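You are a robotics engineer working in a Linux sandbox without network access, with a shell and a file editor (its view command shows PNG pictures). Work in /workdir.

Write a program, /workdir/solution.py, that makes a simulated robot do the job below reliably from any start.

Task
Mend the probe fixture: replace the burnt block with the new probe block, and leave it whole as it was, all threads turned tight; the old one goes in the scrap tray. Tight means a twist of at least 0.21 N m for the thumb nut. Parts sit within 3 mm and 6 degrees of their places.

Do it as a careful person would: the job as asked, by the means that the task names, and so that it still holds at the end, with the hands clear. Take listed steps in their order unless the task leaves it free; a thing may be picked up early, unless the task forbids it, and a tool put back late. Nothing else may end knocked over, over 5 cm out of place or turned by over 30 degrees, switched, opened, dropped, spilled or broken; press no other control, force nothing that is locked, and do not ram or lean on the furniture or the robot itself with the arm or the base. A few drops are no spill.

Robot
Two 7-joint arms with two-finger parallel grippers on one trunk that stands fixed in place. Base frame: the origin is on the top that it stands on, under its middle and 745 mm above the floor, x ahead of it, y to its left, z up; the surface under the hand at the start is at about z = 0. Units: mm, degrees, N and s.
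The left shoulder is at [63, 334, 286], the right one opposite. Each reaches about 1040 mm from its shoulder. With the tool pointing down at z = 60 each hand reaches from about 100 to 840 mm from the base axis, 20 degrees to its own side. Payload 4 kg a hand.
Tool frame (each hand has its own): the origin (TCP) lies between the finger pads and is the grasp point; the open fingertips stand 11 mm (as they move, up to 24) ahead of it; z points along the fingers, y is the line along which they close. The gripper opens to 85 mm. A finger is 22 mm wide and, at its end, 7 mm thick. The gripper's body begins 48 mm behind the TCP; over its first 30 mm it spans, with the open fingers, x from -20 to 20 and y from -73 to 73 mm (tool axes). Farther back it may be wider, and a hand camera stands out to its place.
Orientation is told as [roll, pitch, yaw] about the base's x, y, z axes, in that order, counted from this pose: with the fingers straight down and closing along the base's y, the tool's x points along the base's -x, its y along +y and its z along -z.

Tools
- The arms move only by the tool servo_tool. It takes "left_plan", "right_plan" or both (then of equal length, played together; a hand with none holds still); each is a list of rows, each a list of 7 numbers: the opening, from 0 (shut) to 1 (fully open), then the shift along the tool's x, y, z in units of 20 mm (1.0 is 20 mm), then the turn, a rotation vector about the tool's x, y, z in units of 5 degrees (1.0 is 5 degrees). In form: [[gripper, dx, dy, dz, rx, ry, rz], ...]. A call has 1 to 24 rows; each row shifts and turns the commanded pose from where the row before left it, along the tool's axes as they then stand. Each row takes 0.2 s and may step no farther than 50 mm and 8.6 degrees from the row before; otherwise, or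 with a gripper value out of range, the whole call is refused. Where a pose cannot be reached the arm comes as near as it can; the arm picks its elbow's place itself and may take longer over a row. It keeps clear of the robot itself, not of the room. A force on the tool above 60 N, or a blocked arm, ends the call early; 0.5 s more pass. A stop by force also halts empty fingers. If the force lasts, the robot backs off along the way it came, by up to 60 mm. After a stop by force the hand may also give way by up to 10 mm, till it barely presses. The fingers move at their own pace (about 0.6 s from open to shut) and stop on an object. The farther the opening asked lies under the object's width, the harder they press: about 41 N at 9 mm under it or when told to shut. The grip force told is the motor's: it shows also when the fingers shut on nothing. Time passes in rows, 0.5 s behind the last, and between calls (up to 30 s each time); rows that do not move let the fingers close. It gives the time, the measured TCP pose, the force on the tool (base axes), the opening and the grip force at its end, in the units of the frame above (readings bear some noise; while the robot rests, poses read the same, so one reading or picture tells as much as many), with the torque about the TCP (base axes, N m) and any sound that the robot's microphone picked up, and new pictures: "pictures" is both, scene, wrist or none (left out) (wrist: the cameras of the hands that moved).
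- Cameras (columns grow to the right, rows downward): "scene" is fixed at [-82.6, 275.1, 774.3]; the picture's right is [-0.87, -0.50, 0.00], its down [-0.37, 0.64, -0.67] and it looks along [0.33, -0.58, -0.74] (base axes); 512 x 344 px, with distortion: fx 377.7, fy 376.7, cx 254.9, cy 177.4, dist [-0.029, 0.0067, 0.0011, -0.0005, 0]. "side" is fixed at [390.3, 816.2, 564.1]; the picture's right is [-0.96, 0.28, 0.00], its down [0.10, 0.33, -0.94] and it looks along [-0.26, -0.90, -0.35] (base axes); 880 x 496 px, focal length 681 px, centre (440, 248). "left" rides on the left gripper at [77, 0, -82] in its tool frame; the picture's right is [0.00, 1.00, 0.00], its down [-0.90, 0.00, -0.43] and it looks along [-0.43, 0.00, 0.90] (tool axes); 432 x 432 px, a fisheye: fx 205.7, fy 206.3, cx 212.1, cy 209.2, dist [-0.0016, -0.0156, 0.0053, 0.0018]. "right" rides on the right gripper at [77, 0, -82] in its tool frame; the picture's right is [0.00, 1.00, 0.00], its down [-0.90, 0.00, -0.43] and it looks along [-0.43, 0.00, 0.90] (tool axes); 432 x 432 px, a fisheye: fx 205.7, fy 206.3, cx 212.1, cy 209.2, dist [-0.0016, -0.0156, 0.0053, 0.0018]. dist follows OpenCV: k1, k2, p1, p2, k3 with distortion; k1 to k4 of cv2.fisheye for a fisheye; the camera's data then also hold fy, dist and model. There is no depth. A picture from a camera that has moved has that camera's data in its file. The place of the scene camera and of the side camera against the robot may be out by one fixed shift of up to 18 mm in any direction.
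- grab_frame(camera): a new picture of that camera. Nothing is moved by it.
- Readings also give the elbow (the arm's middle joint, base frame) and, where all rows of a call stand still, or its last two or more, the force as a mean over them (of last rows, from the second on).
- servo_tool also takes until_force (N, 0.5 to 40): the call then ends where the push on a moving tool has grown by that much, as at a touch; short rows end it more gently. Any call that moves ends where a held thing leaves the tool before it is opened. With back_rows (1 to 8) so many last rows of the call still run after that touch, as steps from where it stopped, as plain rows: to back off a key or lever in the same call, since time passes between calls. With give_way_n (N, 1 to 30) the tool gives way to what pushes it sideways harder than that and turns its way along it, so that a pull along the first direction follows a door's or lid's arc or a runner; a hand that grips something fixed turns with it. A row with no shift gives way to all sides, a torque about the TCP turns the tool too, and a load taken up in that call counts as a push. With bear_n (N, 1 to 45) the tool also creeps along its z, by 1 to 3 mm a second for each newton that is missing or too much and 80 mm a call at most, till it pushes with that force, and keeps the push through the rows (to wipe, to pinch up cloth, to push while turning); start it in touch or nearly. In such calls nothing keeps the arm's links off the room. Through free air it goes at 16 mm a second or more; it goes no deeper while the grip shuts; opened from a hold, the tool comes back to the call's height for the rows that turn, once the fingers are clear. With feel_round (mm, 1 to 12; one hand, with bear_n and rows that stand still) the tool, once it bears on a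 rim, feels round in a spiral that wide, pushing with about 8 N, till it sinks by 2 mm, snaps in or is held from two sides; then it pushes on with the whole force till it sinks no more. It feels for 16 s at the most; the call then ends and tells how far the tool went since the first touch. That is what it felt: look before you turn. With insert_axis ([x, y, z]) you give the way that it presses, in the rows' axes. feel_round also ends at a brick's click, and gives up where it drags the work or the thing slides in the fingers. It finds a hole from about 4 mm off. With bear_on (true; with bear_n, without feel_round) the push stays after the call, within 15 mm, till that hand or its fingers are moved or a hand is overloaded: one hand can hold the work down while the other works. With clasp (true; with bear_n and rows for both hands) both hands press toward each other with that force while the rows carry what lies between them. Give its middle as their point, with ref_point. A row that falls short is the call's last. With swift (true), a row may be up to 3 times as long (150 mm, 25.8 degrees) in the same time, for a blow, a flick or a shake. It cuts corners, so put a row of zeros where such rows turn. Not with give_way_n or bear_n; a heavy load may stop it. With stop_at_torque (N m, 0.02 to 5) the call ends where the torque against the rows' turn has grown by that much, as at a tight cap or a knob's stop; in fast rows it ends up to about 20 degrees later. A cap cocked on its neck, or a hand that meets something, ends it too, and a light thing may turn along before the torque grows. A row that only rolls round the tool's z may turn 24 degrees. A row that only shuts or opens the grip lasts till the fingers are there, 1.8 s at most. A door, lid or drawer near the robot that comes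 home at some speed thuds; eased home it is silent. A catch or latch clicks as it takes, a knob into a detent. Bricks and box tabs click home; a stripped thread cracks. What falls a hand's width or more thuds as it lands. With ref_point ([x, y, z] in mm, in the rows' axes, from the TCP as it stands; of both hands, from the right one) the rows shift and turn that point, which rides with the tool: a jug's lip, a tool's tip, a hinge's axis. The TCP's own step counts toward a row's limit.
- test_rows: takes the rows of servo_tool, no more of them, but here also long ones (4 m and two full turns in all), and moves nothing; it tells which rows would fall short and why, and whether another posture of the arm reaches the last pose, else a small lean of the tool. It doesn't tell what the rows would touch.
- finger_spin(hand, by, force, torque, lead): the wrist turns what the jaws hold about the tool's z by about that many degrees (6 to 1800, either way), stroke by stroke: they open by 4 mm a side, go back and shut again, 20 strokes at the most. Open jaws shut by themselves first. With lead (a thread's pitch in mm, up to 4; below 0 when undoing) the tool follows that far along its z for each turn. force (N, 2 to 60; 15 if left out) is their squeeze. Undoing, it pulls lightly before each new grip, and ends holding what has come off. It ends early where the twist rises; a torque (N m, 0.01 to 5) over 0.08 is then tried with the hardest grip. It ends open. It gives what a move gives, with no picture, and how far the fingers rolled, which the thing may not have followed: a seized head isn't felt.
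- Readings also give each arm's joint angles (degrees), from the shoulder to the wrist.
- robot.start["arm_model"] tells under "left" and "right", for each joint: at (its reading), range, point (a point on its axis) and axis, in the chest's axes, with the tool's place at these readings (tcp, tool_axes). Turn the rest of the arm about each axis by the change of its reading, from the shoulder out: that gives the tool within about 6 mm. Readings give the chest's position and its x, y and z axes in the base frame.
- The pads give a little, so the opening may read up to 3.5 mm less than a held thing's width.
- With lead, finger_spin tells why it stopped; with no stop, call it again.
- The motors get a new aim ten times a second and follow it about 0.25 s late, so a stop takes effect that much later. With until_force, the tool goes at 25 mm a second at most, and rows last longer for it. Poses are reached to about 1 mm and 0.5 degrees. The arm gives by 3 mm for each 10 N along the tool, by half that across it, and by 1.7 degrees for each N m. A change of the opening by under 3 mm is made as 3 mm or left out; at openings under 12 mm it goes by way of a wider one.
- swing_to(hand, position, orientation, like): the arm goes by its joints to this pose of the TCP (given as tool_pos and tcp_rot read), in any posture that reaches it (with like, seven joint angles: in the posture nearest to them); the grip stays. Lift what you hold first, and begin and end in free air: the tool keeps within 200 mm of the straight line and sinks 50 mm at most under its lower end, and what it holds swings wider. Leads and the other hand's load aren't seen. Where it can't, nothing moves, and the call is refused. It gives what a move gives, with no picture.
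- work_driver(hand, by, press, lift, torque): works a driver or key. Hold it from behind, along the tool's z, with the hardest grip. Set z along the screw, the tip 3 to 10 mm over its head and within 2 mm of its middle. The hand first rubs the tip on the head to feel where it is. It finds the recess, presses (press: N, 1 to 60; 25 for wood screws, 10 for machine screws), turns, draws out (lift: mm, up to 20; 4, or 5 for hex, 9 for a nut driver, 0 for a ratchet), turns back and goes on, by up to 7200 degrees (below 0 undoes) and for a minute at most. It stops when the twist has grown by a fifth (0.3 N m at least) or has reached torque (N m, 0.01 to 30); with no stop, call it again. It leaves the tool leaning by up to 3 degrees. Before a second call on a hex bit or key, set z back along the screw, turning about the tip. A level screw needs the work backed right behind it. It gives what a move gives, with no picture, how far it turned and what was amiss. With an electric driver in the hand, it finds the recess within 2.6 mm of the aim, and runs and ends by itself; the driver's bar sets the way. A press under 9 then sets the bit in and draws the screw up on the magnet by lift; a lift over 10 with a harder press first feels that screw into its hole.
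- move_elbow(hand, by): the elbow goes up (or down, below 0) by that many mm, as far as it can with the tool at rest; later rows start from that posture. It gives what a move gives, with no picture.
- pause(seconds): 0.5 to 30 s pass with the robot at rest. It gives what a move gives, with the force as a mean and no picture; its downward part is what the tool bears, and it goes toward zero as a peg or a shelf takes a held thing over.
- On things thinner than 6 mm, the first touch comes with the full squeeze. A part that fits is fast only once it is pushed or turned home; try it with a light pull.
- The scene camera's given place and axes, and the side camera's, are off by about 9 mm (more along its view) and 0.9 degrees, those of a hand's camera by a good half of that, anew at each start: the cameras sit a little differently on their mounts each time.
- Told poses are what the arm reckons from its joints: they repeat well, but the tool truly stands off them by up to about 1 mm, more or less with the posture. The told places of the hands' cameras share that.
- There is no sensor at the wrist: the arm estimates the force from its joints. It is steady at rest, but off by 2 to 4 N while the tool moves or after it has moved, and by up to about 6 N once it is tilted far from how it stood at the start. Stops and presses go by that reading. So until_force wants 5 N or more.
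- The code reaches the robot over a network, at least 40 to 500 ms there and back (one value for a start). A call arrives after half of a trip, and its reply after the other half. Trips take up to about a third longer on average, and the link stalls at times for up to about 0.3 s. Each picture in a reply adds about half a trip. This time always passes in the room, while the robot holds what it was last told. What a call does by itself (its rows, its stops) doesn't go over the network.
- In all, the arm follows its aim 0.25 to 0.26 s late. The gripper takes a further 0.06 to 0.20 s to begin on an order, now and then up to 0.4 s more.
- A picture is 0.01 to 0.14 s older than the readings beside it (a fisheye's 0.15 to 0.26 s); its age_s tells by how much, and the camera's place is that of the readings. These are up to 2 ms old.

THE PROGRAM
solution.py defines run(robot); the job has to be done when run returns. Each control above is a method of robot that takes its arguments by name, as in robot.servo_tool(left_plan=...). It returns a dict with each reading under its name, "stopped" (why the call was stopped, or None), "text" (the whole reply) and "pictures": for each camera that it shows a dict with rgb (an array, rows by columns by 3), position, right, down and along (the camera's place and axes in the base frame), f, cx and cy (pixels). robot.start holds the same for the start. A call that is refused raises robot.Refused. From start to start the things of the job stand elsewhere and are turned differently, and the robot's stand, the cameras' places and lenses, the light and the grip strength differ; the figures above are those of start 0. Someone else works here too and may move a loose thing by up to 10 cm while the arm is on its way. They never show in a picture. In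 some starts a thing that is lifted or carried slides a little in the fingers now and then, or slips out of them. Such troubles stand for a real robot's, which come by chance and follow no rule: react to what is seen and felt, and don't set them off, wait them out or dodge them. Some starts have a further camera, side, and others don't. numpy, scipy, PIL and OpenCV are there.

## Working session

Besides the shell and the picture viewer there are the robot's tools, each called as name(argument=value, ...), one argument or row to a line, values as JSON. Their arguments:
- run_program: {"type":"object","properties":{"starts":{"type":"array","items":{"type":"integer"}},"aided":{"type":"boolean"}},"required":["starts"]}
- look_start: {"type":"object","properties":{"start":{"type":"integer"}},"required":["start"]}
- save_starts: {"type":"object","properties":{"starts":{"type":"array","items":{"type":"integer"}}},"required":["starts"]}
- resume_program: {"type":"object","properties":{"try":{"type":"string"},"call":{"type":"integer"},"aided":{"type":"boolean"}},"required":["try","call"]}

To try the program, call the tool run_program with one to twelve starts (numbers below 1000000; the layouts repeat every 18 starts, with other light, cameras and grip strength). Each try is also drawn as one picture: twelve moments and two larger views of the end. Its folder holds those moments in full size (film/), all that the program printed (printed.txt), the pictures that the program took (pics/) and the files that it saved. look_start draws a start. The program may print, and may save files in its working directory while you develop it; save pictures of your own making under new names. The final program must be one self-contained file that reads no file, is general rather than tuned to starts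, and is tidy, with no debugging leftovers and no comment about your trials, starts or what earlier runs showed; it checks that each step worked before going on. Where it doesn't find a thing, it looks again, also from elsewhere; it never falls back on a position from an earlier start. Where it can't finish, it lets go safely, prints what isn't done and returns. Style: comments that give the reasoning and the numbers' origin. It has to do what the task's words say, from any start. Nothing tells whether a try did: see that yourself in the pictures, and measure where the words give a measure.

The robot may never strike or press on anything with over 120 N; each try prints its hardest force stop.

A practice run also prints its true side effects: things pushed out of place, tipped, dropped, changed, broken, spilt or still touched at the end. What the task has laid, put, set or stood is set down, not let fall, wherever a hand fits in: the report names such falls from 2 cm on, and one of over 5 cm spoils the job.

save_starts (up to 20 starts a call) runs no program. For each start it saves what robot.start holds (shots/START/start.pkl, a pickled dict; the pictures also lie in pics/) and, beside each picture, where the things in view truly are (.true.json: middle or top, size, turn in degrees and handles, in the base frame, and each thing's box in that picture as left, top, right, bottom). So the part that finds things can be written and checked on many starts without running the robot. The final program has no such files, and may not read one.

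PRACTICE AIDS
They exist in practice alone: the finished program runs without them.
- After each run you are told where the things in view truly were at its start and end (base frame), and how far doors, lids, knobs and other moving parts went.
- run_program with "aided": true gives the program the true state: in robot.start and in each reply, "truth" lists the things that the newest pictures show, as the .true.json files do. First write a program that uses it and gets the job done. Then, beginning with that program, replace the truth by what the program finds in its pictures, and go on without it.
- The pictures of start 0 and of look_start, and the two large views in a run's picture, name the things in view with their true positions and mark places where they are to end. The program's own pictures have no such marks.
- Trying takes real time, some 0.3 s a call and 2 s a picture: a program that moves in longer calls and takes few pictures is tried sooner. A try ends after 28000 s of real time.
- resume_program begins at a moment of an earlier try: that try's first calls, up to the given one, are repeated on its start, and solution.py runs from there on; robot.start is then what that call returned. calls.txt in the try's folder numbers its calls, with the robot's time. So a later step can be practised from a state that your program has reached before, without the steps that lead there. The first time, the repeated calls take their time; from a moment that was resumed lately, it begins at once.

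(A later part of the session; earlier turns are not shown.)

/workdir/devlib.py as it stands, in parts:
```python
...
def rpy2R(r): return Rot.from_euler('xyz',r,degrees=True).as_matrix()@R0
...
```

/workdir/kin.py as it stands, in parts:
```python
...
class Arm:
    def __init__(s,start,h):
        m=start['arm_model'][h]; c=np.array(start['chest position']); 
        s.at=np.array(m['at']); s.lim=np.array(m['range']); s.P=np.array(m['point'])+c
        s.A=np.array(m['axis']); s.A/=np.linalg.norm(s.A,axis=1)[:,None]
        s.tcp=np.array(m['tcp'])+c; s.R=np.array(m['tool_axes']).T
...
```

View /tmp/m.png

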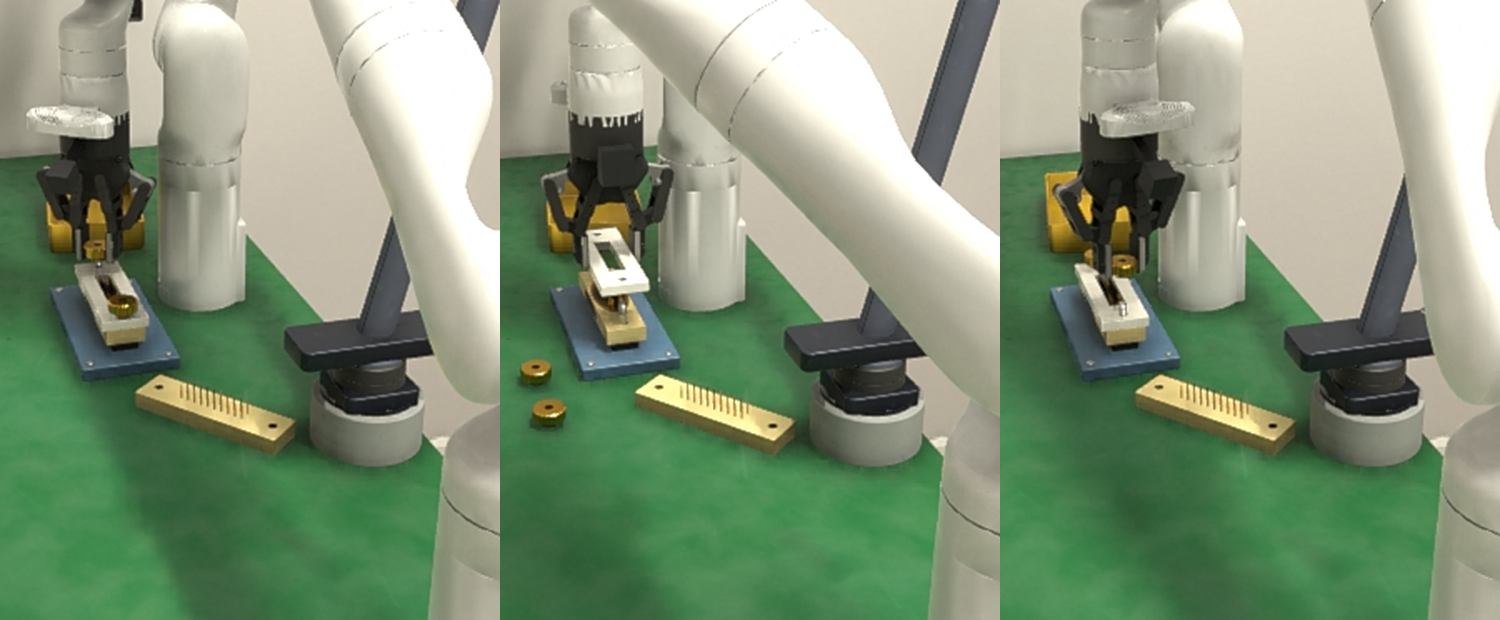

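```bash
cd /workdir; mkdir -p src; rm -f p1_geom.py; cat > src/p1_geom.py <<'E'
import itertools

import cv2
import numpy as np
from scipy import ndimage
from scipy.spatial.transform import Rotation

# ---------------------------------------------------------------------------------------------
# Geometry. Millimetres and degrees, in the robot's base frame unless said otherwise.

DOWN = np.diag([-1.0, 1.0, -1.0])  # the tool's axes at roll = pitch = yaw = 0
UP = np.array([0.0, 0.0, 1.0])


def turn(vector):
    """Rotation matrix of a rotation vector."""
    return Rotation.from_rotvec(vector, degrees=True).as_matrix()


def turn_of(matrix):
    return Rotation.from_matrix(matrix).as_rotvec(degrees=True)


def wrap(angle, period=360.0):
    return (angle + period / 2) % period - period / 2


def bearing(vector):
    return float(np.degrees(np.arctan2(vector[1], vector[0])))


def norm(vectors):
    return np.linalg.norm(vectors, axis=-1)


class Pose:
    """A frame: p is its origin and the columns of R are its axes."""

    def __init__(self, p=(0, 0, 0), R=np.eye(3)):
        self.p, self.R = np.array(p, float), np.array(R, float)

    def __matmul__(self, other):
        return Pose(self.p + self.R @ other.p, self.R @ other.R)

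    def __call__(self, points):
        return np.asarray(points, float) @ self.R.T + self.p

    def inverse(self):
        return Pose(-self.R.T @ self.p, self.R.T)

    def moved(self, shift):
        return Pose(self.p + shift, self.R)

    def at_height(self, z):
        return Pose([self.p[0], self.p[1], z], self.R)

    def spun(self, angle):
        """Turned about the vertical through its origin."""
        return Pose(self.p, turn([0, 0, angle]) @ self.R)

    def nudged(self, six):
        """Shifted along and turned about its own axes."""
        return self @ Pose(six[:3], turn(six[3:]))

    def toward(self, other, share):
        return Pose(self.p + share * (other.p - self.p), self.R @ turn(share * turn_of(self.R.T @ other.R)))

    def gap(self, other):
        """Distance and angle to another pose."""
        return float(norm(other.p - self.p)), float(norm(turn_of(self.R.T @ other.R)))

    @property
    def yaw(self):
        """Heading of the x axis, read off the y axis so that it holds for a leaning tool too."""
        return wrap(bearing(self.R[:, 1]) - 90 * np.sign(self.R[2, 2] or 1))

    @property
    def tilt(self):
        return float(np.degrees(np.arccos(np.clip(self.R[2, 2], -1, 1))))


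def flat(x, y, z, yaw):
    return Pose([x, y, z], turn([0, 0, yaw]))


def hand_down(x, y, z, yaw, lean=0.0):
    """Tool pose with the fingers down and the camera standing out toward yaw.

    A positive lean tips the wrist toward the camera's side; the fingers still close level.
    """
    return Pose([x, y, z], turn([0, 0, yaw]) @ turn([0, lean, 0]) @ np.diag([1.0, -1.0, -1.0]))


def box_points(low, high, step):
    """Points on the faces of a box, at most a step apart."""
    axes = [np.linspace(a, b, int(np.ceil(abs(b - a) / step)) + 1) for a, b in zip(low, high)]
    grid = np.stack(np.meshgrid(*axes, indexing="ij"), -1).reshape(-1, 3)
    return grid[((grid == low) | (grid == high)).any(1)]


def robust_fit(residuals, spread, scale, rounds=5):
    """Parameters that make the residuals small; each is held to zero by its prior spread.

    Residuals well over scale count little (Cauchy weights), so a few false edges do no harm.
    """
    spread = np.asarray(spread, float)
    x, free = np.zeros(len(spread)), np.flatnonzero(spread)
    for _ in range(rounds):
        r = residuals(x)
        J = np.column_stack([(residuals(x + 0.01 * np.eye(len(x))[i]) - r) / 0.01 for i in free])
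        w = 1 / (scale ** 2 + r ** 2)
        prior = spread[free] ** -2.0
        x[free] -= np.linalg.solve(J.T @ (w[:, None] * J) + np.diag(prior), J.T @ (w * r) + prior * x[free])
    return x
E
cat > src/p2_shapes.py <<'E'


# ---------------------------------------------------------------------------------------------
# The parts and the hand. Sizes and heights are those of the fixture's parts as measured.

STUD_X = 62.0      # the two studs stand this far from the fixture's middle
STUD_TOP = 63.0    # their tips, which are narrower than the thread below
NUT_PITCH = 1.25
NUT_TRAVEL = 2200  # degrees from tight to free
TRAY_FLOOR = 4.0
TRAY_WALL = 6.0


class Shape:
    """An upright box or disc with its origin in the middle of its underside.

    colour names its pixel class. contrast weighs red, green and blue so that the shape is
    brighter than what it is seen against. reach is its height with what sticks out of its top.
    """

    def __init__(self, size, colour, contrast, reach=None, disc=False, holes=()):
        self.size, self.colour, self.contrast, self.disc = np.array(size, float), colour, contrast, disc
        self.height, self.reach = size[2], reach or size[2]
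        self.half = self.size[:2] / 2
        self.hull = box_points([*-self.half, 0], [*self.half, self.reach], 12)
        # Each sample of an edge: its point, the normals of the two faces that meet there, and
        # whether it shows even where it isn't part of the outline.
        edges = []
        rim = self.circle(0, self.half[0], 28) if disc else self.rectangle(*self.half)
        for point, out in rim:
            edges += [(point + self.height * UP, UP, out, False), (point, -UP, out, False)]
        for x in holes:
            edges += [(point + self.height * UP, UP, -out, True) for point, out in self.circle(x, 4.3, 14)]
        self.points, self.face_a, self.face_b, self.inner = (np.array(column) for column in zip(*edges))

    @staticmethod
    def circle(x, radius, count):
        outs = [np.array([np.cos(a), np.sin(a), 0]) for a in np.arange(count) * 2 * np.pi / count]
        return [(radius * out + [x, 0, 0], out) for out in outs]

    @staticmethod
    def rectangle(a, b):
        along = [np.linspace(3 - h, h - 3, int(h / 2.5)) for h in (a, b)]
        return ([(np.array([x, s * b, 0]), np.array([0.0, s, 0])) for s in (-1, 1) for x in along[0]]
                + [(np.array([s * a, y, 0]), np.array([s, 0.0, 0])) for s in (-1, 1) for y in along[1]])

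    def outside(self, points):
        """How far points of its own frame lie outside its footprint; below zero they are inside."""
        if self.disc:
            return norm(points[..., :2]) - self.half[0]
        d = np.abs(points[..., :2]) - self.half
        return norm(np.maximum(d, 0)) + np.minimum(d.max(-1), 0)


BASE = Shape((200, 100, 12), "blue", (-0.4, -0.4, 1.2))
BLOCK = Shape((150, 40, 16), "cream", (1, -0.2, -0.2), reach=30, holes=(-STUD_X, STUD_X))
PLATE = Shape((150, 48, 10), "white", (1, -0.2, -0.2), holes=(-STUD_X, STUD_X))
NUT = Shape((30, 30, 16), "yellow", (1.2, -0.5, -0.3), disc=True, holes=(0,))
TRAY = Shape((200, 120, 40), "yellow", (1.2, -0.5, -0.5))
STACK = Shape((150, 48, 50), None, None)  # pedestal, block and plate, which stand on the base
SEAT = {BLOCK: 24.0, PLATE: 40.0, NUT: 50.0}  # the height of each part's underside on the fixture


def fingertip(width):
    """How far the fingertips stand ahead of the TCP: they swing on 57 mm links as they close."""
    return 24.3 - 57 + np.sqrt(57 ** 2 - ((width - 13) / 2) ** 2)


def hand_boxes(width):
    """The hand in tool axes as boxes (low corner, high corner), with the fingers this far apart."""
    y, tip = width / 2, fingertip(width)
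    boxes = [([-20, -73, -78], [20, 73, -48]),       # knuckles
             ([-42, -55, -160], [42, 55, -72]),      # gripper body
             ([-75, -20, -115], [-42, 20, -70]),     # box on the far side
             ([42, -22, -140], [95, 22, -66]),       # hand camera
             ([42, -48, -185], [88, 48, -135]),      # the arm's own camera
             ([-50, -50, -260], [50, 50, -160]),     # wrist tube
             ([-70, -70, -370], [70, 70, -260])]     # wrist joint
    for low, high in (([-11, y, tip - 38], [11, y + 8, tip]), ([-16, max(y - 12, 0), -48], [16, y + 28, tip - 38])):
        boxes += [(low, high), ([low[0], -high[1], low[2]], [high[0], -low[1], high[2]])]  # pads, links
    return boxes
E
cat > src/p3_vision.py <<'E'


# ---------------------------------------------------------------------------------------------
# Seeing. Only the hand cameras are used: they come close, and their errors can be measured.

MAT = np.array([0.58, 1.0, 0.67])  # the mat's red, green and blue; pictures are balanced to it
MOUNT_SPREAD = [4, 4, 4, 0.5, 0.5, 0.5]  # the task gives 5 mm and half a degree for a hand camera


class View:
    """A fisheye picture from an arm's camera, balanced and sorted into colour classes."""

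    def __init__(self, picture, arm):
        self.arm, self.lens, self.tool, self.width = arm, picture, arm.pose, arm.width
        axes = np.column_stack([picture[key] for key in ("right", "down", "along")])
        self.told = Pose(picture["position"], Rotation.from_matrix(axes).as_matrix())
        rgb = picture["rgb"].astype(np.float32) + 2
        smooth = cv2.GaussianBlur(rgb, (0, 0), 0.8)
        greenish = (smooth[..., 1] > 1.2 * smooth[..., ::2].max(-1)) & (smooth[..., 1] > 30)
        gain = MAT / (np.median(smooth[greenish], 0) if greenish.sum() > 500 else 100 * MAT)
        self.rgb = (rgb * gain).astype(np.float32)
        r, g, b = np.moveaxis(np.log(smooth * gain), -1, 0)
        red, blue = r - g, b - g
        # Log ratios to green: mat -0.54 and -0.40, base -0.18 and 0.11, block 0.07 and -0.30,
        # plate 0.01 and -0.07, tray and nuts 0.21 and -1.2. The limits lie between them.
        self.classes = {"green": (red < -0.2) & (blue < -0.13) & (g > -1.3),
                        "blue": (red < -0.03) & (blue > -0.03) & (g > -0.7),
                        "cream": (red > -0.07) & (blue > -0.65) & (blue < -0.12) & (g > 0),
                        "white": (np.abs(red) < 0.12) & (blue > -0.2) & (g > 0.25),
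                        "yellow": (red > -0.03) & (blue < -0.5) & (g > -0.8),
                        "dark": g < -0.35}
        rows, columns = np.indices(g.shape)
        self.clear = np.hypot(rows - g.shape[0] / 2, columns - g.shape[1] / 2) < 0.485 * g.shape[0]
        boxes = hand_boxes(self.width)
        for low, high in boxes[:2] + boxes[-4:]:
            self.clear &= ~self.cover(self.tool(box_points(low, high, 20)), 2)

    @property
    def camera(self):
        return self.told.nudged(self.arm.mount)

    def project(self, points, camera=None):
        x, y, z = np.moveaxis((camera or self.camera).inverse()(points), -1, 0)
        radius = np.hypot(x, y) + 1e-9
        angle = np.arctan2(radius, z)
        bent = angle * np.polyval([*self.lens["dist"][::-1], 1], np.minimum(angle, 1.3) ** 2) / radius
        return np.stack([self.lens["cx"] + self.lens["f"] * x * bent, self.lens["cy"] + self.lens["fy"] * y * bent], -1)

    def cover(self, points, grow):
        """The pixels that a convex body hides, and so many more around them."""
        mask = np.zeros(self.rgb.shape[:2], np.uint8)
        cv2.fillConvexPoly(mask, cv2.convexHull(np.round(self.project(points)).astype(np.int32)), 1)
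        return cv2.dilate(mask, cv2.getStructuringElement(cv2.MORPH_ELLIPSE, (2 * grow + 1,) * 2)) > 0

    @staticmethod
    def sample(image, pixels):
        columns, rows = np.moveaxis(pixels, -1, 0)
        return ndimage.map_coordinates(image.astype(np.float32), [rows, columns], order=1)

    def share(self, colour, points):
        """Of the points in plain view, the share that has this colour; None if few are in view."""
        pixels = self.project(points)
        seen = self.sample(self.clear, pixels) > 0.9
        return float(self.sample(self.classes[colour], pixels[seen]).mean()) if seen.mean() > 0.35 else None


def find_edges(view, shape, pose, search):
    """The shape's edges in a picture, within so many pixels of where the pose puts them.

    Gives the points of the shape that were found, their pixels, the edges' normals there, and
    how many points were looked for.
    """
    sight = pose.inverse()(view.camera.p) - shape.points
    sees_a, sees_b = (sight * shape.face_a).sum(1) > 0, (sight * shape.face_b).sum(1) > 0
    use = np.where(shape.inner, sees_a, sees_a != sees_b)
    points, a, b = shape.points[use], shape.face_a[use], shape.face_b[use]
    pixels = view.project(pose(points))
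    tangent = view.project(pose(points + 0.5 * np.cross(a, b))) - pixels
    normal = tangent[:, ::-1] * [1, -1] / norm(tangent)[:, None]
    outward = view.project(pose(points + 0.5 * np.where(sees_a[use, None], b, a))) - pixels
    normal *= np.sign((normal * outward).sum(1))[:, None]
    steps = np.arange(-search - 1.5, search + 1.6, 0.5)
    line = pixels[:, None] + steps[:, None] * normal[:, None]
    profile = view.sample(view.rgb @ np.float32(shape.contrast), line)
    drop = profile[:, :-4] - profile[:, 4:]  # over 2 pixels, about the blur of an edge
    steps = steps[2:-2]
    best = np.argmax((drop * np.exp(-(steps / search) ** 2))[:, 1:-1], 1) + 1
    before, peak, after = (drop[np.arange(len(best)), best + i] for i in (-1, 0, 1))
    offset = steps[best] + 0.25 * np.clip((after - before) / np.maximum(2 * peak - before - after, 1e-6), -2, 2)
    visible = view.sample(view.clear, pixels) > 0.9
    found = visible & (peak > 0.1) & (np.abs(offset) < search)  # the mat's grain makes drops under 0.05
    return points[found], (pixels + offset[:, None] * normal)[found], normal[found], int(visible.sum())


def edge_errors(view, edges, pose, camera=None):
    points, pixels, normal, _ = edges
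    return ((view.project(pose(points), camera) - pixels) * normal).sum(1)


def fit_pose(views, shape, pose, spread, searches=(6, 3, 2)):
    """Lays the shape's edges on those in the pictures.

    spread says how free each of the pose's six ways is. Gives the pose, and the share of the
    edges in view that it explains.
    """
    for search in searches:
        edges = [find_edges(view, shape, pose, search) for view in views]
        cameras = [view.camera for view in views]

        def errors(x):  # the last parameter takes up a halo, which widens bright things in a picture
            return np.concatenate([edge_errors(v, e, pose.nudged(x[:6]), c) + x[6] for v, e, c in zip(views, edges, cameras)])

        if sum(len(e[0]) for e in edges) < 12:
            return pose, 0.0
        x = robust_fit(errors, [*spread, 0.1], max(0.5, search / 5))
        agree = (np.abs(errors(x)) < 1.2).sum() / max(sum(e[3] for e in edges), 24)
        pose = pose.nudged(x[:6])
    return pose, float(agree)


def match(view, shape, z, centre, radius, ignore=None, count=1):
    """Likely level poses, best first, of a shape whose underside is at z and that lies on the mat.

    The picture is projected onto the plane of the shape's top. A place scores for the shape's
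    colour inside its outline and for bare mat around it, which sets the real parts apart from
    their pictures on the white leaflet. The score is 1 at best.
    """
    cell = 1.5 if shape.disc else 3.0
    extent = int((radius + norm(shape.half) + 15) / cell)
    span = np.arange(-extent, extent + 1) * cell
    plane = np.stack([*np.meshgrid(span + centre[0], span + centre[1], indexing="ij"),
                      np.full((len(span),) * 2, z + shape.height)], -1)
    pixels = view.project(plane)
    seen = view.sample(view.clear if ignore is None else view.clear & ~ignore, pixels)
    own, green = view.classes[shape.colour], view.classes["green"]
    if shape is not BASE and shape is not TRAY:  # glare bleaches the block's and the nuts' tops
        own = np.maximum(own, 0.6 * (view.classes["white"] | view.classes["cream"]))
    own, green = view.sample(own, pixels), view.sample(green, pixels)
    inside, around = np.float32(seen * (own - green - 0.5 * np.clip(1 - own - green, 0, 1))), np.float32(seen * (2 * green - 1 - own))
    size = int((norm(shape.half) + 15) / cell)
    local = np.stack([*np.meshgrid(*[np.arange(-size, size + 1) * cell] * 2, indexing="ij"), np.zeros((2 * size + 1,) * 2)], -1)
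    yaws = [0] if shape.disc else np.arange(0, 180, 5)
    scores = []
    for yaw in yaws:
        d = shape.outside(local @ turn([0, 0, yaw]))
        # Only a band along the rim counts: the middle holds pins, a window or another part.
        body, ring = np.float32((d < -1) & (d > (-16 if shape is BASE else -10))), np.float32((d > 2) & (d < 12))
        scores.append(cv2.matchTemplate(inside, body / body.sum(), cv2.TM_CCORR) * 0.6
                      + cv2.matchTemplate(around, ring / ring.sum(), cv2.TM_CCORR) * 0.4)
    scores, middles = np.array(scores), plane[size:-size, size:-size]
    best, found = scores.max(0), []
    for _ in range(count):
        at = np.unravel_index(np.argmax(best), best.shape)
        found.append((float(best[at]), flat(*middles[at][:2], z, yaws[np.argmax(scores[:, at[0], at[1]])])))
        best[norm(middles - middles[at]) < shape.size[1]] = -9
    return found


def calibrate(views, fixture):
    """The fixture's pose, from the outline of its base in pictures taken from several sides.

    A camera's mounting error turns with the hand while the base stays, so the same fit finds
    that error too; it is kept in the arm. Also gives the share of the edges that agree.
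    """
    arms = sorted({view.arm for view in views}, key=lambda arm: arm.name)
    poses = [fit_pose([view], BASE, match(view, BASE, 0, fixture.p, 25)[0][1], [8, 8, 8, 1, 1, 3])[0] for view in views]
    poses = [pose.spun(180) if abs(wrap(pose.yaw - fixture.yaw)) > 90 else pose for pose in poses]
    for scale in (3.0, 0.5, 0.4):
        edges = [find_edges(view, BASE, pose, 2.5) for view, pose in zip(views, poses)]

        def errors(x):
            mounts = dict(zip(arms, x[7:].reshape(-1, 6)))
            return np.concatenate([edge_errors(view, e, fixture.nudged(x[:6]), view.told.nudged(mounts[view.arm])) + x[6]
                                   for view, e in zip(views, edges)])

        x = robust_fit(errors, [30, 30, 0, 0, 0, 5, 0.3] + MOUNT_SPREAD * len(arms), scale, rounds=8)
        agree = (np.abs(errors(x)) < 1.2).sum() / max(sum(e[3] for e in edges), 1)
        fixture = fixture.nudged(x[:6])
        for arm, mount in zip(arms, x[7:].reshape(-1, 6)):
            arm.mount = mount
        poses = [fixture] * len(views)
    return fixture, float(agree)
E
cat > build.sh <<'E'
#!/bin/bash
cd /workdir; cat src/p*.py > sol.py
E
chmod +x build.sh; ./build.sh
cat > tv.py <<'E'
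import sys,glob,pickle,time; sys.path.insert(0,'/workdir')
from sol import *
from devlib import rpy2R
from PIL import Image
class FA:
    def __init__(s,n): s.name=n; s.mount=np.zeros(6)
def load12(s):
    arms={h:FA(h) for h in('left','right')}; V=[]; T={}
    st=pickle.load(open(f'shots/{s}/start.pkl','rb'))
    for i in range(9):
        c,last=pickle.load(open(f'runs/012_start{s}/p{i:03d}.pkl','rb'))
        for t in last['truth']:
            if 'centre' in t: T[t['name']]=t
        h=min(arms,key=lambda h:norm(np.array(last[h+'_tool_pos'])-c['position'])); a=arms[h]
        a.pose=Pose(last[h+'_tool_pos'],rpy2R(last[h+'_tcp_rot'])); a.width=last[h+'_grip_width']
        V.append(View(c,a))
    return V,T,arms
def tp(t,z=0): return flat(*t['centre'][:2],z,t['yaw'])
def err(p,t): return np.round([*(p.p-t.p)[:2],wrap(p.yaw-t.yaw,180)],2).tolist()
def draw(v,items,sc=2,edges=True):
    im=np.clip(v.rgb*100,0,255).astype(np.uint8); im[~v.clear]//=2; im=cv2.resize(im,None,fx=sc,fy=sc,interpolation=cv2.INTER_CUBIC)
    for sh,p in items:
        for u in v.project(p(sh.points[sh.face_a[:,2]>0])): cv2.circle(im,tuple(((u+.5)*sc-.5).round().astype(int).tolist()),0,(255,0,255),-1)
        if edges:
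            for u in find_edges(v,sh,p,2)[1]: cv2.circle(im,tuple(((u+.5)*sc-.5).round().astype(int).tolist()),1,(255,0,0),-1)
    return im
if __name__=='__main__':
  for s in [0,1,2,3,4,5,6,7,8,9,11,14]:
    V,T,arms=load12(s); F=tp(T['guide plate']); t0=time.time()
    out=[]
    for sh,n in((BASE,'guide plate'),(BLOCK,'probe block'),(TRAY,'scrap tray')):
        r=match(V[3],sh,0,(250,0),650,count=2); out.append(f"{r[0][0]:.2f}/{r[1][0]:.2f} {norm(r[0][1].p[:2]-T[n]['centre'][:2]) if n in T else -1:.0f}")
    t1=time.time()
    f0=match(V[3],BASE,0,(250,0),650)[0][1]
    f,ag=calibrate(V[3:8],f0); a=V[3].arm
    B=tp(T['probe block']); b,q=fit_pose([V[8]],BLOCK,match(V[8],BLOCK,0,B.p,50)[0][1],[5,5,0,0,0,5])
    print(s,out,'| fix',err(f,F),round(ag,2),np.round(a.mount,1),'blk',err(b,B),round(q,2),'t %.1f %.1f'%(t1-t0,time.time()-t1))
E
python tv.py
```

```text
0 ['0.85/0.13 6', '0.70/0.27 8', '0.61/0.15 13'] | fix [0.99, -0.08, 0.95] 0.9 [-0.2 -4.9 -1.4 -1.1 -0.4 -0.9] blk [-2.1, -0.36, 1.27] 0.99 t 0.7 0.6
1 ['0.86/0.12 8', '0.64/0.33 12', '0.35/0.11 35'] | fix [0.05, 0.91, 0.07] 0.92 [ 3.8  1.9  9.  -0.   0.7 -0. ] blk [-0.76, 0.54, 0.23] 0.72 t 0.6 0.6
2 ['0.85/0.12 4', '0.65/0.29 8', '0.40/0.11 22'] | fix [-0.09, -0.14, 0.02] 0.91 [-1.6  1.3  9.3 -0.   0.5 -0.3] blk [0.05, 1.77, 0.1] 0.72 t 0.6 0.6
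3 ['0.82/0.13 5', '0.90/0.48 6', '0.40/0.12 2'] | fix [-0.23, -0.77, 0.31] 0.93 [-0.8 -5.7 -6.2 -0.2 -0.  -0.2] blk [0.51, -2.78, 0.94] 0.73 t 0.6 0.6
4 ['0.81/0.13 4', '0.68/0.29 5', '0.83/0.12 13'] | fix [0.26, -1.41, -0.07] 0.94 [ 0.1  3.6 -1.5 -0.3  0.1  0.5] blk [0.5, -0.65, -0.04] 1.0 t 0.6 0.6
5 ['0.88/0.12 4', '0.72/0.29 5', '0.65/0.11 10'] | fix [0.2, -0.35, 0.31] 0.93 [ 1.1  0.8 -4.4 -0.4 -0.1 -0.2] blk [-0.34, -0.67, 0.42] 0.69 t 0.6 0.6
6 ['0.77/0.13 2', '0.75/0.40 8', '0.40/0.11 18'] | fix [-0.03, -0.67, 0.83] 0.91 [ 4.4 -5.5  7.  -0.2 -0.1 -0.6] blk [-1.18, -1.34, 0.58] 0.71 t 0.6 0.6
7 ['0.85/0.13 8', '0.90/0.47 9', '0.40/0.12 11'] | fix [0.6, -0.61, -0.09] 0.93 [ 4.1  4.1 -0.6 -0.2 -0.   0.1] blk [2.27, -1.64, -0.45] 0.71 t 0.6 0.6
8 ['0.84/0.13 1', '0.87/0.43 7', '0.68/0.12 2'] | fix [-0.38, 0.38, 0.4] 0.91 [-1.2 -3.3 -6.1 -0.7 -0.1 -0.8] blk [-2.39, -2.94, 1.69] 0.67 t 0.6 0.6
9 ['0.69/0.13 4', '0.87/0.45 3', '0.60/0.12 2'] | fix [0.06, -0.04, 0.66] 0.93 [ 3.4  0.1  0.5 -0.  -0.1 -0.4] blk [-0.35, -2.8, 0.7] 0.67 t 0.6 0.6
11 ['0.78/0.13 6', '0.88/0.48 11', '0.87/0.12 2'] | fix [-0.62, 0.33, -0.37] 0.93 [-2.9  1.3 -6.1 -0.  -0.3  0.4] blk [-1.48, 0.49, -0.73] 1.0 t 0.6 0.6
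14 ['0.74/0.13 8', '0.72/0.35 7', '0.67/0.12 4'] | fix [0.24, 0.39, -0.04] 0.92 [ 2.9 -2.4  4.9  0.5  0.   0.1] blk [1.3, 1.29, 0.16] 0.84 t 0.6 0.6
```

```bash
cd /workdir; cat > /tmp/t.py <<'E'
import sys; sys.path.insert(0,'/workdir')
from tv import *
ims=[]
for s,ks in((8,(4,6,8)),(4,(3,4,5))):
    V,T,arms=load12(s); F=tp(T['guide plate'])
    f,ag=calibrate(V[3:8],match(V[3],BASE,0,(250,0),650)[0][1])
    print([ (np.round(np.percentile(edge_errors(v,find_edges(v,BASE,f,2),f),[10,50,90]),2).tolist()) for v in V[1:8]])
    for k in ks: ims.append(draw(V[k],[(BASE,f),(BLOCK,tp(T['probe block'])),(TRAY,tp(T['scrap tray']))],edges=True)[:640,110:760])
Image.fromarray(np.vstack([np.hstack(ims[:3]),np.hstack(ims[3:])])).save('/tmp/m.png')
E
python /tmp/t.py
```

```text
[[0.07, 0.43, 0.7], [-1.0, 0.29, 1.5], [-0.04, 0.4, 1.0], [-0.42, 0.41, 1.0], [-0.06, 0.17, 0.74], [-0.09, 0.47, 0.84], [0.08, 0.37, 0.55]]
[[-1.5, 0.45, 0.79], [0.16, 0.5, 1.0], [0.33, 0.7, 1.0], [0.06, 0.77, 1.0], [0.37, 0.71, 1.0], [0.38, 0.83, 1.0], [0.39, 0.74, 1.0]]
```

View /tmp/m.png

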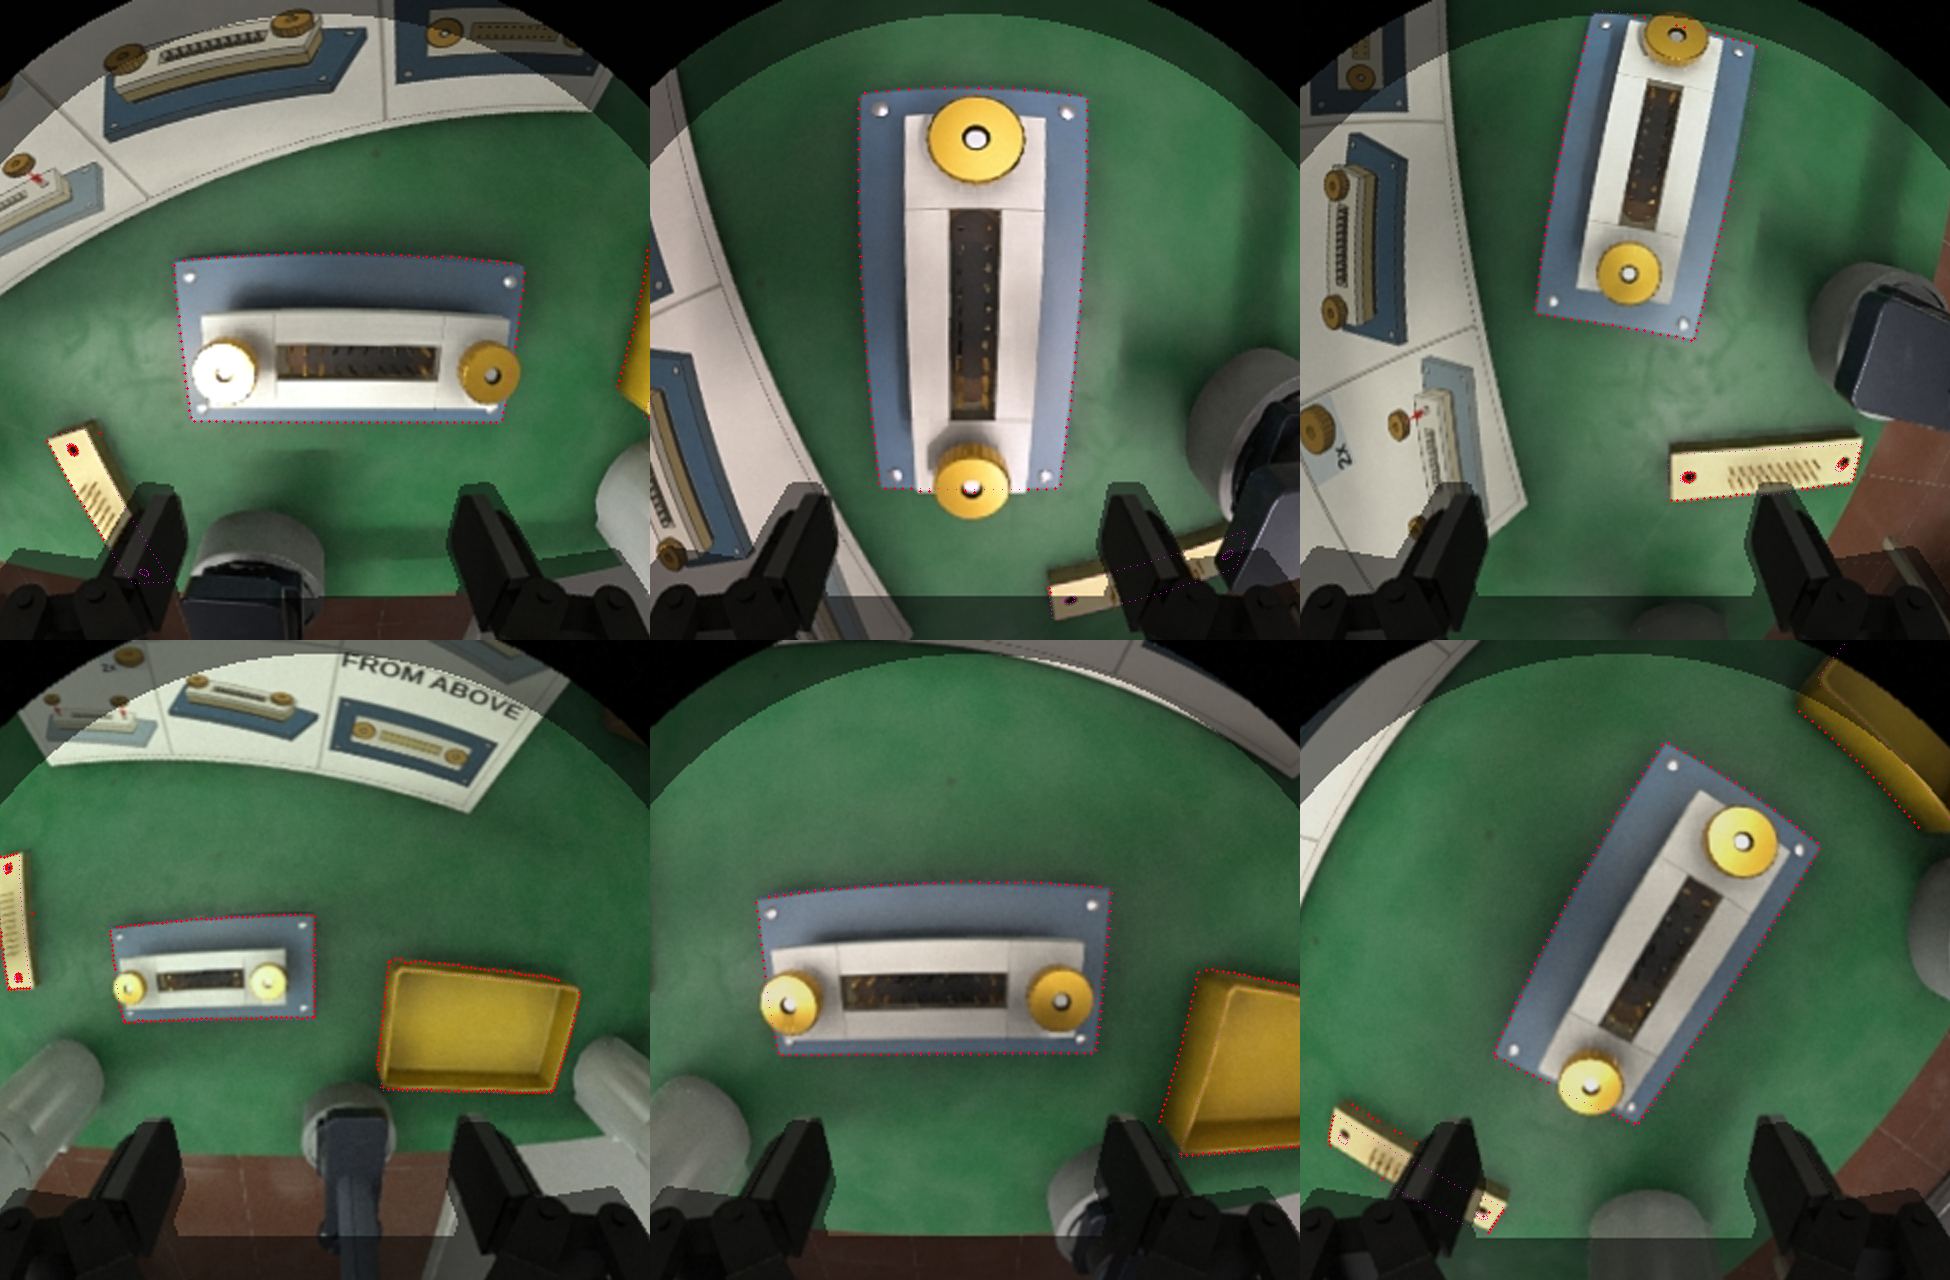

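```bash
cd /workdir; cat > /tmp/t.py <<'E'
import sys; sys.path.insert(0,'/workdir')
from tv import *
import sol
D={s:load12(s) for s in [0,1,2,3,4,5,6,7,8,9,11,14]}
def tops(sh):
    k=sh.face_a[:,2]>0
    sh.points,sh.face_a,sh.face_b,sh.inner=sh.points[k],sh.face_a[k],sh.face_b[k],sh.inner[k]
def test(tag,sel):
    E=[];B=[];P=[];M=[]
    for s,(V,T,arms) in D.items():
        for a in arms.values(): a.mount=np.zeros(6)
        F=tp(T['guide plate']); f,ag=calibrate([V[i] for i in sel],F.moved([3,3,0])); E.append(err(f,F)); M.append(V[3].arm.mount)
        Bt=tp(T['probe block']); b,q=fit_pose([V[8]],BLOCK,match(V[8],BLOCK,0,Bt.p,50)[0][1],[5,5,0,0,0,5]); B.append(err(b,Bt))
        for v in V[4:8]: P.append(err(fit_pose([v],BASE,f,[3,3,0,0,0,2],(3,2))[0],f))
    r=lambda E:np.round(np.sqrt((np.array(E)**2).mean(0)),2)
    print(tag,'fix',r(E),'mean',np.round(np.mean(E,0),2),'blk',r(B),'perview',r(P),'mount mean',np.round(np.mean(M,0),2),'rms',r(M))
test('sil',range(3,8))
tops(BLOCK); BLOCK.inner[:]=True
test('blk top',range(3,8))
tops(BASE); test('base hidden only',range(3,8)); test('  all views',range(1,9))
BASE.inner[:]=True; test('base top',range(3,8)); test('  all views',range(1,9))
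for c in [(0,0,.8),(0,-.5,1),(.3,-.8,1)]:
    BASE.contrast=c; test(str(c),range(1,9))
E
python /tmp/t.py
```

```text
sil fix [0.42 0.63 0.46] mean [ 0.09 -0.17  0.25] blk [1.35 1.72 0.78] perview [0.12 0.57 0.15] mount mean [ 1.07 -0.74  0.37 -0.23  0.03 -0.21] rms [2.67 3.44 5.6  0.43 0.28 0.47]
blk top fix [0.42 0.63 0.46] mean [ 0.09 -0.17  0.25] blk [1.27 1.76 0.78] perview [0.12 0.57 0.15] mount mean [ 1.07 -0.74  0.37 -0.23  0.03 -0.21] rms [2.67 3.44 5.6  0.43 0.28 0.47]
base hidden only fix [0.41 0.62 0.36] mean [ 0.   -0.19  0.14] blk [1.2  1.41 0.74] perview [0.18 0.5  0.12] mount mean [ 1.37 -0.8  -0.28 -0.32 -0.05 -0.17] rms [2.86 3.38 5.42 0.51 0.32 0.44]
  all views fix [0.57 0.68 0.41] mean [-0.08 -0.2   0.01] blk [1.08 1.06 0.53] perview [0.24 0.69 0.14] mount mean [ 1.28 -0.53 -0.4  -0.3  -0.06 -0.01] rms [3.01 2.61 5.43 0.46 0.42 0.34]
base top fix [0.43 0.62 0.32] mean [-0.06 -0.2   0.14] blk [1.26 1.2  0.67] perview [0.1  0.54 0.14] mount mean [ 1.41 -0.58 -0.62 -0.32 -0.07 -0.14] rms [2.97 3.36 5.65 0.48 0.32 0.37]
  all views fix [0.55 0.6  0.35] mean [-0.1  -0.1   0.08] blk [1.12 1.06 0.52] perview [0.19 0.68 0.15] mount mean [ 1.22 -0.55 -0.53 -0.32 -0.04 -0.03] rms [3.04 2.78 5.61 0.49 0.36 0.3 ]
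(0, 0, 0.8) fix [0.56 0.64 0.38] mean [-0.09 -0.18  0.12] blk [1.16 1.16 0.57] perview [0.21 0.74 0.16] mount mean [ 1.18 -0.68 -0.85 -0.35 -0.   -0.07] rms [3.08 2.85 5.67 0.5  0.37 0.32]
(0, -0.5, 1) fix [0.55 0.62 0.36] mean [-0.08 -0.16  0.1 ] blk [1.13 1.1  0.54] perview [0.2  0.71 0.16] mount mean [ 1.2  -0.62 -0.67 -0.34 -0.02 -0.05] rms [3.04 2.81 5.67 0.5  0.36 0.31]
(0.3, -0.8, 1) fix [0.55 0.62 0.36] mean [-0.06 -0.17  0.1 ] blk [1.14 1.09 0.54] perview [0.21 0.71 0.16] mount mean [ 1.2  -0.63 -0.69 -0.34 -0.02 -0.05] rms [3.03 2.8  5.66 0.5  0.36 0.31]
```

```bash
cd /workdir; python - <<'E'
import re
s=open('src/p2_shapes.py').read()
a=s.index('        # Each sample of an edge'); b=s.index('    @staticmethod\n    def circle')
s=s[:a]+'''        self.symmetry = range(0, 360, 30 if disc else 180)  # turns that leave it as it was
        # Points on the edges of the top, and the normals that point off it. The sides are too
        # dark to be told from the mat.
        edges = self.circle(0, self.half[0], 28) if disc else self.rectangle(*self.half)
        edges += [(point, -out) for x in holes for point, out in self.circle(x, 4.3, 14)]
        self.points = np.array([point for point, _ in edges]) + self.height * UP
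        self.normals = np.array([out for _, out in edges])

'''+s[b:]
s=s.replace('''    boxes = [([-20, -73, -78], [20, 73, -48]),       # knuckles
             ([-42''','''    boxes = [([-20, -25, -78], [20, 25, -54]),       # palm
             ([-42''')
s=s.replace('''    for low, high in (([-11, y, tip - 38], [11, y + 8, tip]), ([-16, max(y - 12, 0), -48], [16, y + 28, tip - 38])):
        boxes += [(low, high), ([low[0], -high[1], low[2]], [high[0], -low[1], high[2]])]  # pads, links
''','''    for low, high in (([-11, y, tip - 38], [11, y + 8, tip]),               # pad
                      ([-16, y, -48], [16, y + 26, tip - 38]),              # links
                      ([-20, 25, -78], [20, 62 + y / 4, -48])):             # knuckle
        boxes += [(low, high), ([low[0], -high[1], low[2]], [high[0], -low[1], high[2]])]
''')
s+='''

@functools.cache
def hand_points(width):
    return np.vstack([box_points(low, high, 12 if high[2] > -100 else 30) for low, high in hand_boxes(width)])


class Thing:
    """A part or the tray: its pose, and its place ("fixture", "mat", "tray", "hand", None if lost)."""

    def __init__(self, name, shape, home=None):
        self.name, self.shape, self.home = name, shape, home
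        self.pose = self.place = None
        self.stud = 0.0       # a nut's place along the fixture
        self.grip = None      # while it is held: the tool's pose in the thing's frame
        self.unfit = set()    # arms that turned out not to reach its home
'''
open('src/p2_shapes.py','w').write(s)
s=open('src/p1_geom.py').read().replace('import itertools','import functools\nimport itertools'); open('src/p1_geom.py','w').write(s)
s=open('src/p3_vision.py').read()
a=s.index('    sight = pose.inverse()'); b=s.index('    steps = np.arange(-search')
s=s[:a]+'''    points = shape.points
    pixels = view.project(pose(points))
    tangent = view.project(pose(points + 0.5 * np.cross(UP, shape.normals))) - pixels
    normal = tangent[:, ::-1] * [1, -1] / norm(tangent)[:, None]
    normal *= np.sign((normal * (view.project(pose(points + 0.5 * shape.normals)) - pixels)).sum(1))[:, None]
'''+s[b:]
s=s.replace("boxes[:2] + boxes[-4:]","boxes[:2] + boxes[-6:]")
s=s.replace('''                        "dark": g < -0.35}''','''                        "pale": (np.abs(red) < 0.18) & (np.abs(blue + 0.1) < 0.18) & (g > -0.2)}''')
s=s.replace('''np.float32((d > 2) & (d < 12))''','''np.float32((d > gap) & (d < gap + 10))''')
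s=s.replace('''    extent = int((radius + norm(shape.half) + 15) / cell)''','''    gap = 10 if shape is TRAY else 2  # the tray's tall side may show beyond its rim
    extent = int((radius + norm(shape.half) + gap + 10) / cell)''').replace("size = int((norm(shape.half) + 15) / cell)","size = int((norm(shape.half) + gap + 10) / cell)")
open('src/p3_vision.py','w').write(s)
s=open('tv.py').read().replace("sh.points[sh.face_a[:,2]>0]","sh.points"); open('tv.py','w').write(s)
E
cat > src/p4_room.py <<'E'


# ---------------------------------------------------------------------------------------------
# The room: where the mat is bare, and how high things stand.

class Room:
    """A height map of the bench, carved from pictures: space is empty where the mat shows through it."""

    CELL = 4.0
    LEVELS = np.arange(0, 300, 20)  # the leaflet, at 265, is the tallest thing on the bench

    def __init__(self, shoulders):
        self.cells = np.stack(np.meshgrid(np.arange(-160, 764, self.CELL), np.arange(-1002, 1002, self.CELL), 0,
                                          indexing="ij"), -1)[:, :, 0]
        self.voxels = self.cells[1::3, 1::3, None] + self.LEVELS[:, None] * UP
        self.empty = np.zeros(self.voxels.shape[:3], bool)
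        # The robot keeps its hands off itself, but not what they hold: its mast's foot and
        # bracket and its arms' bases, each with 5 mm to spare.
        x, y = self.cells[..., 0], self.cells[..., 1]
        self.robot = np.where((x < 72) & (np.abs(y) < 40), 126.0, np.where(np.hypot(x, y) < 57, 95.0, 0.0))
        self.robot[(x < 15) & (np.abs(y) < 28)] = 700
        for shoulder in shoulders:
            self.robot[norm(self.cells[..., :2] - shoulder[:2]) < 55] = 220
        self.fixed = self.bare = self.walls = None

    def carve(self, view, bodies):
        """Takes in a picture. bodies are the (shape, pose) of the low things that are known."""
        labels, _ = ndimage.label(view.classes["green"] & view.clear)
        through = (labels > 0) & (np.bincount(labels.ravel())[labels] > 300)  # specks may be print
        known = np.zeros_like(through)
        for shape, pose in bodies:
            known |= view.cover(pose(shape.hull), 4)
        # A known thing is as good as the mat, unless the leaflet stands before it: that shows as
        # a pale patch that runs on well beyond the thing.
        labels, count = ndimage.label(view.classes["pale"])
        beyond = np.bincount(labels[~known], minlength=count + 1)
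        through |= known & view.clear & ~ndimage.binary_fill_holes((labels > 0) & (beyond[labels] > 300))
        self.empty |= view.sample(through, view.project(self.voxels)) > 0.9

        floor = self.empty[..., 0]
        x, y = self.voxels[..., 0, 0], self.voxels[..., 0, 1]
        xs, ys = x[floor.sum(1) > 8, 0], y[0, floor.sum(0) > 8]
        if len(xs) == 0 or len(ys) == 0:
            return
        self.walls = (ys.min(), ys.max())  # walls stand right behind the mat's far edge and ends
        on_mat = (x <= xs.max()) & (y >= ys.min()) & (y <= ys.max())
        hidden = ndimage.binary_opening(~floor, np.ones((2, 2)))
        # The leaflet is a tent, so mat can be seen under its ends: what hasn't been seen through
        # counts as solid up to 130 mm around any hidden mat. In the robot's own row, mat is
        # hidden by the robot, and by low things at most.
        near = ndimage.distance_transform_edt(~(hidden & on_mat & (x > 160))) * 3 * self.CELL < 130
        top = (~self.empty * (self.LEVELS + 20.0)).max(-1)
        top = np.where(near, ndimage.grey_opening(top, (2, 2)), 40.0 * (hidden & (x > xs.min())))
        top[~on_mat] = 2000
        grown = np.ones((3, 3))
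        self.fixed = np.maximum(ndimage.maximum_filter(np.kron(top, grown), 5), self.robot)
        self.bare = np.kron(~hidden & (x > xs.min()), grown) > 0

    def heights(self, bodies):
        """The height map with the known things on it, each 4 mm larger than it is."""
        heights = self.fixed.copy()
        for shape, pose in bodies:
            d = shape.outside(flat(*pose.p, pose.yaw).inverse()(self.cells))
            solid = (d < 4) & (d > -TRAY_WALL - 4) if shape is TRAY else d < 4
            heights[solid] = np.maximum(heights[solid], pose(shape.hull)[:, 2].max() + 4)
        return heights

    def read(self, grid, points):
        index = np.round((points[..., :2] - self.cells[0, 0, :2]) / self.CELL).astype(int)
        return grid[np.clip(index[..., 0], 0, grid.shape[0] - 1), np.clip(index[..., 1], 0, grid.shape[1] - 1)]

    def clears(self, heights, points, poses, margin=0.0):
        """Whether points that ride with the tool stay above the height map at all these poses."""
        return all((placed[:, 2] - self.read(heights, placed)).min() >= margin for placed in (pose(points) for pose in poses))

    def leeway(self, bodies):
        """For each cell, how far the bare mat reaches around it."""
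        taken = (self.heights(bodies) > 0) | ~self.bare
        return ndimage.distance_transform_edt(~ndimage.binary_fill_holes(np.pad(taken, 1) & False)[1:-1, 1:-1] & ~taken) * self.CELL
E
python - <<'E'
s=open('/workdir/src/p4_room.py').read()
a=s.index('        taken = (self.heights')
s=s[:a]+'''        taken = (self.heights(bodies) > 0) | ~self.bare
        for shape, pose in bodies:
            taken |= shape.outside(flat(*pose.p, pose.yaw).inverse()(self.cells)) < 0
        return ndimage.distance_transform_edt(~taken) * self.CELL
'''
open('/workdir/src/p4_room.py','w').write(s)
E
./build.sh; cat > /tmp/t.py <<'E'
import sys; sys.path.insert(0,'/workdir')
from tv import *
ims=[]
for s in (0,1,5,8,9,11):
    V,T,arms=load12(s); F=tp(T['guide plate'])
    st=pickle.load(open(f'shots/{s}/start.pkl','rb')); S=[]
    for h,a in arms.items():
        a.pose=Pose(st[h+'_tool_pos'],rpy2R(st[h+'_tcp_rot'])); a.width=85; S.append(View(st['pictures'][h],a))
    room=Room([np.array([63,334,286]),np.array([63,-334,286])])
    B=[(BASE,F),(STACK,F),(BLOCK,tp(T['probe block']))]+([(TRAY,tp(T['scrap tray']))] if 'scrap tray' in T else [])
    t0=time.time()
    for v in S+V[:4]: room.carve(v,B)
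    H=room.heights(B); print(s,room.walls,time.time()-t0)
    im=cv2.applyColorMap(np.clip(H/300*255,0,255).astype(np.uint8),cv2.COLORMAP_TURBO)[...,::-1].copy(); im[(H==0)&room.bare]=(0,70,0); im[H>1000]=90
    L=tp(T['leaflet']); q=L([[210,96,0],[-210,96,0],[-210,-96,0],[210,-96,0]]); cv2.polylines(im,[((q[:,:2]-room.cells[0,0,:2])/4)[:,::-1].astype(np.int32)],True,(255,255,255))
    ims.append(im[::-1,::-1])
Image.fromarray(np.vstack([np.hstack(ims[:3]),np.hstack(ims[3:])])).save('/tmp/m.png')
E
python /tmp/t.py
```

```text
0 (np.float64(-890.0), np.float64(862.0)) 0.14814209938049316
1 (np.float64(-890.0), np.float64(850.0)) 0.12916254997253418
5 (np.float64(-890.0), np.float64(826.0)) 0.12732553482055664
8 (np.float64(-686.0), np.float64(994.0)) 0.12995171546936035
9 (np.float64(-638.0), np.float64(994.0)) 0.12971830368041992
11 (np.float64(-482.0), np.float64(994.0)) 0.12804293632507324
```

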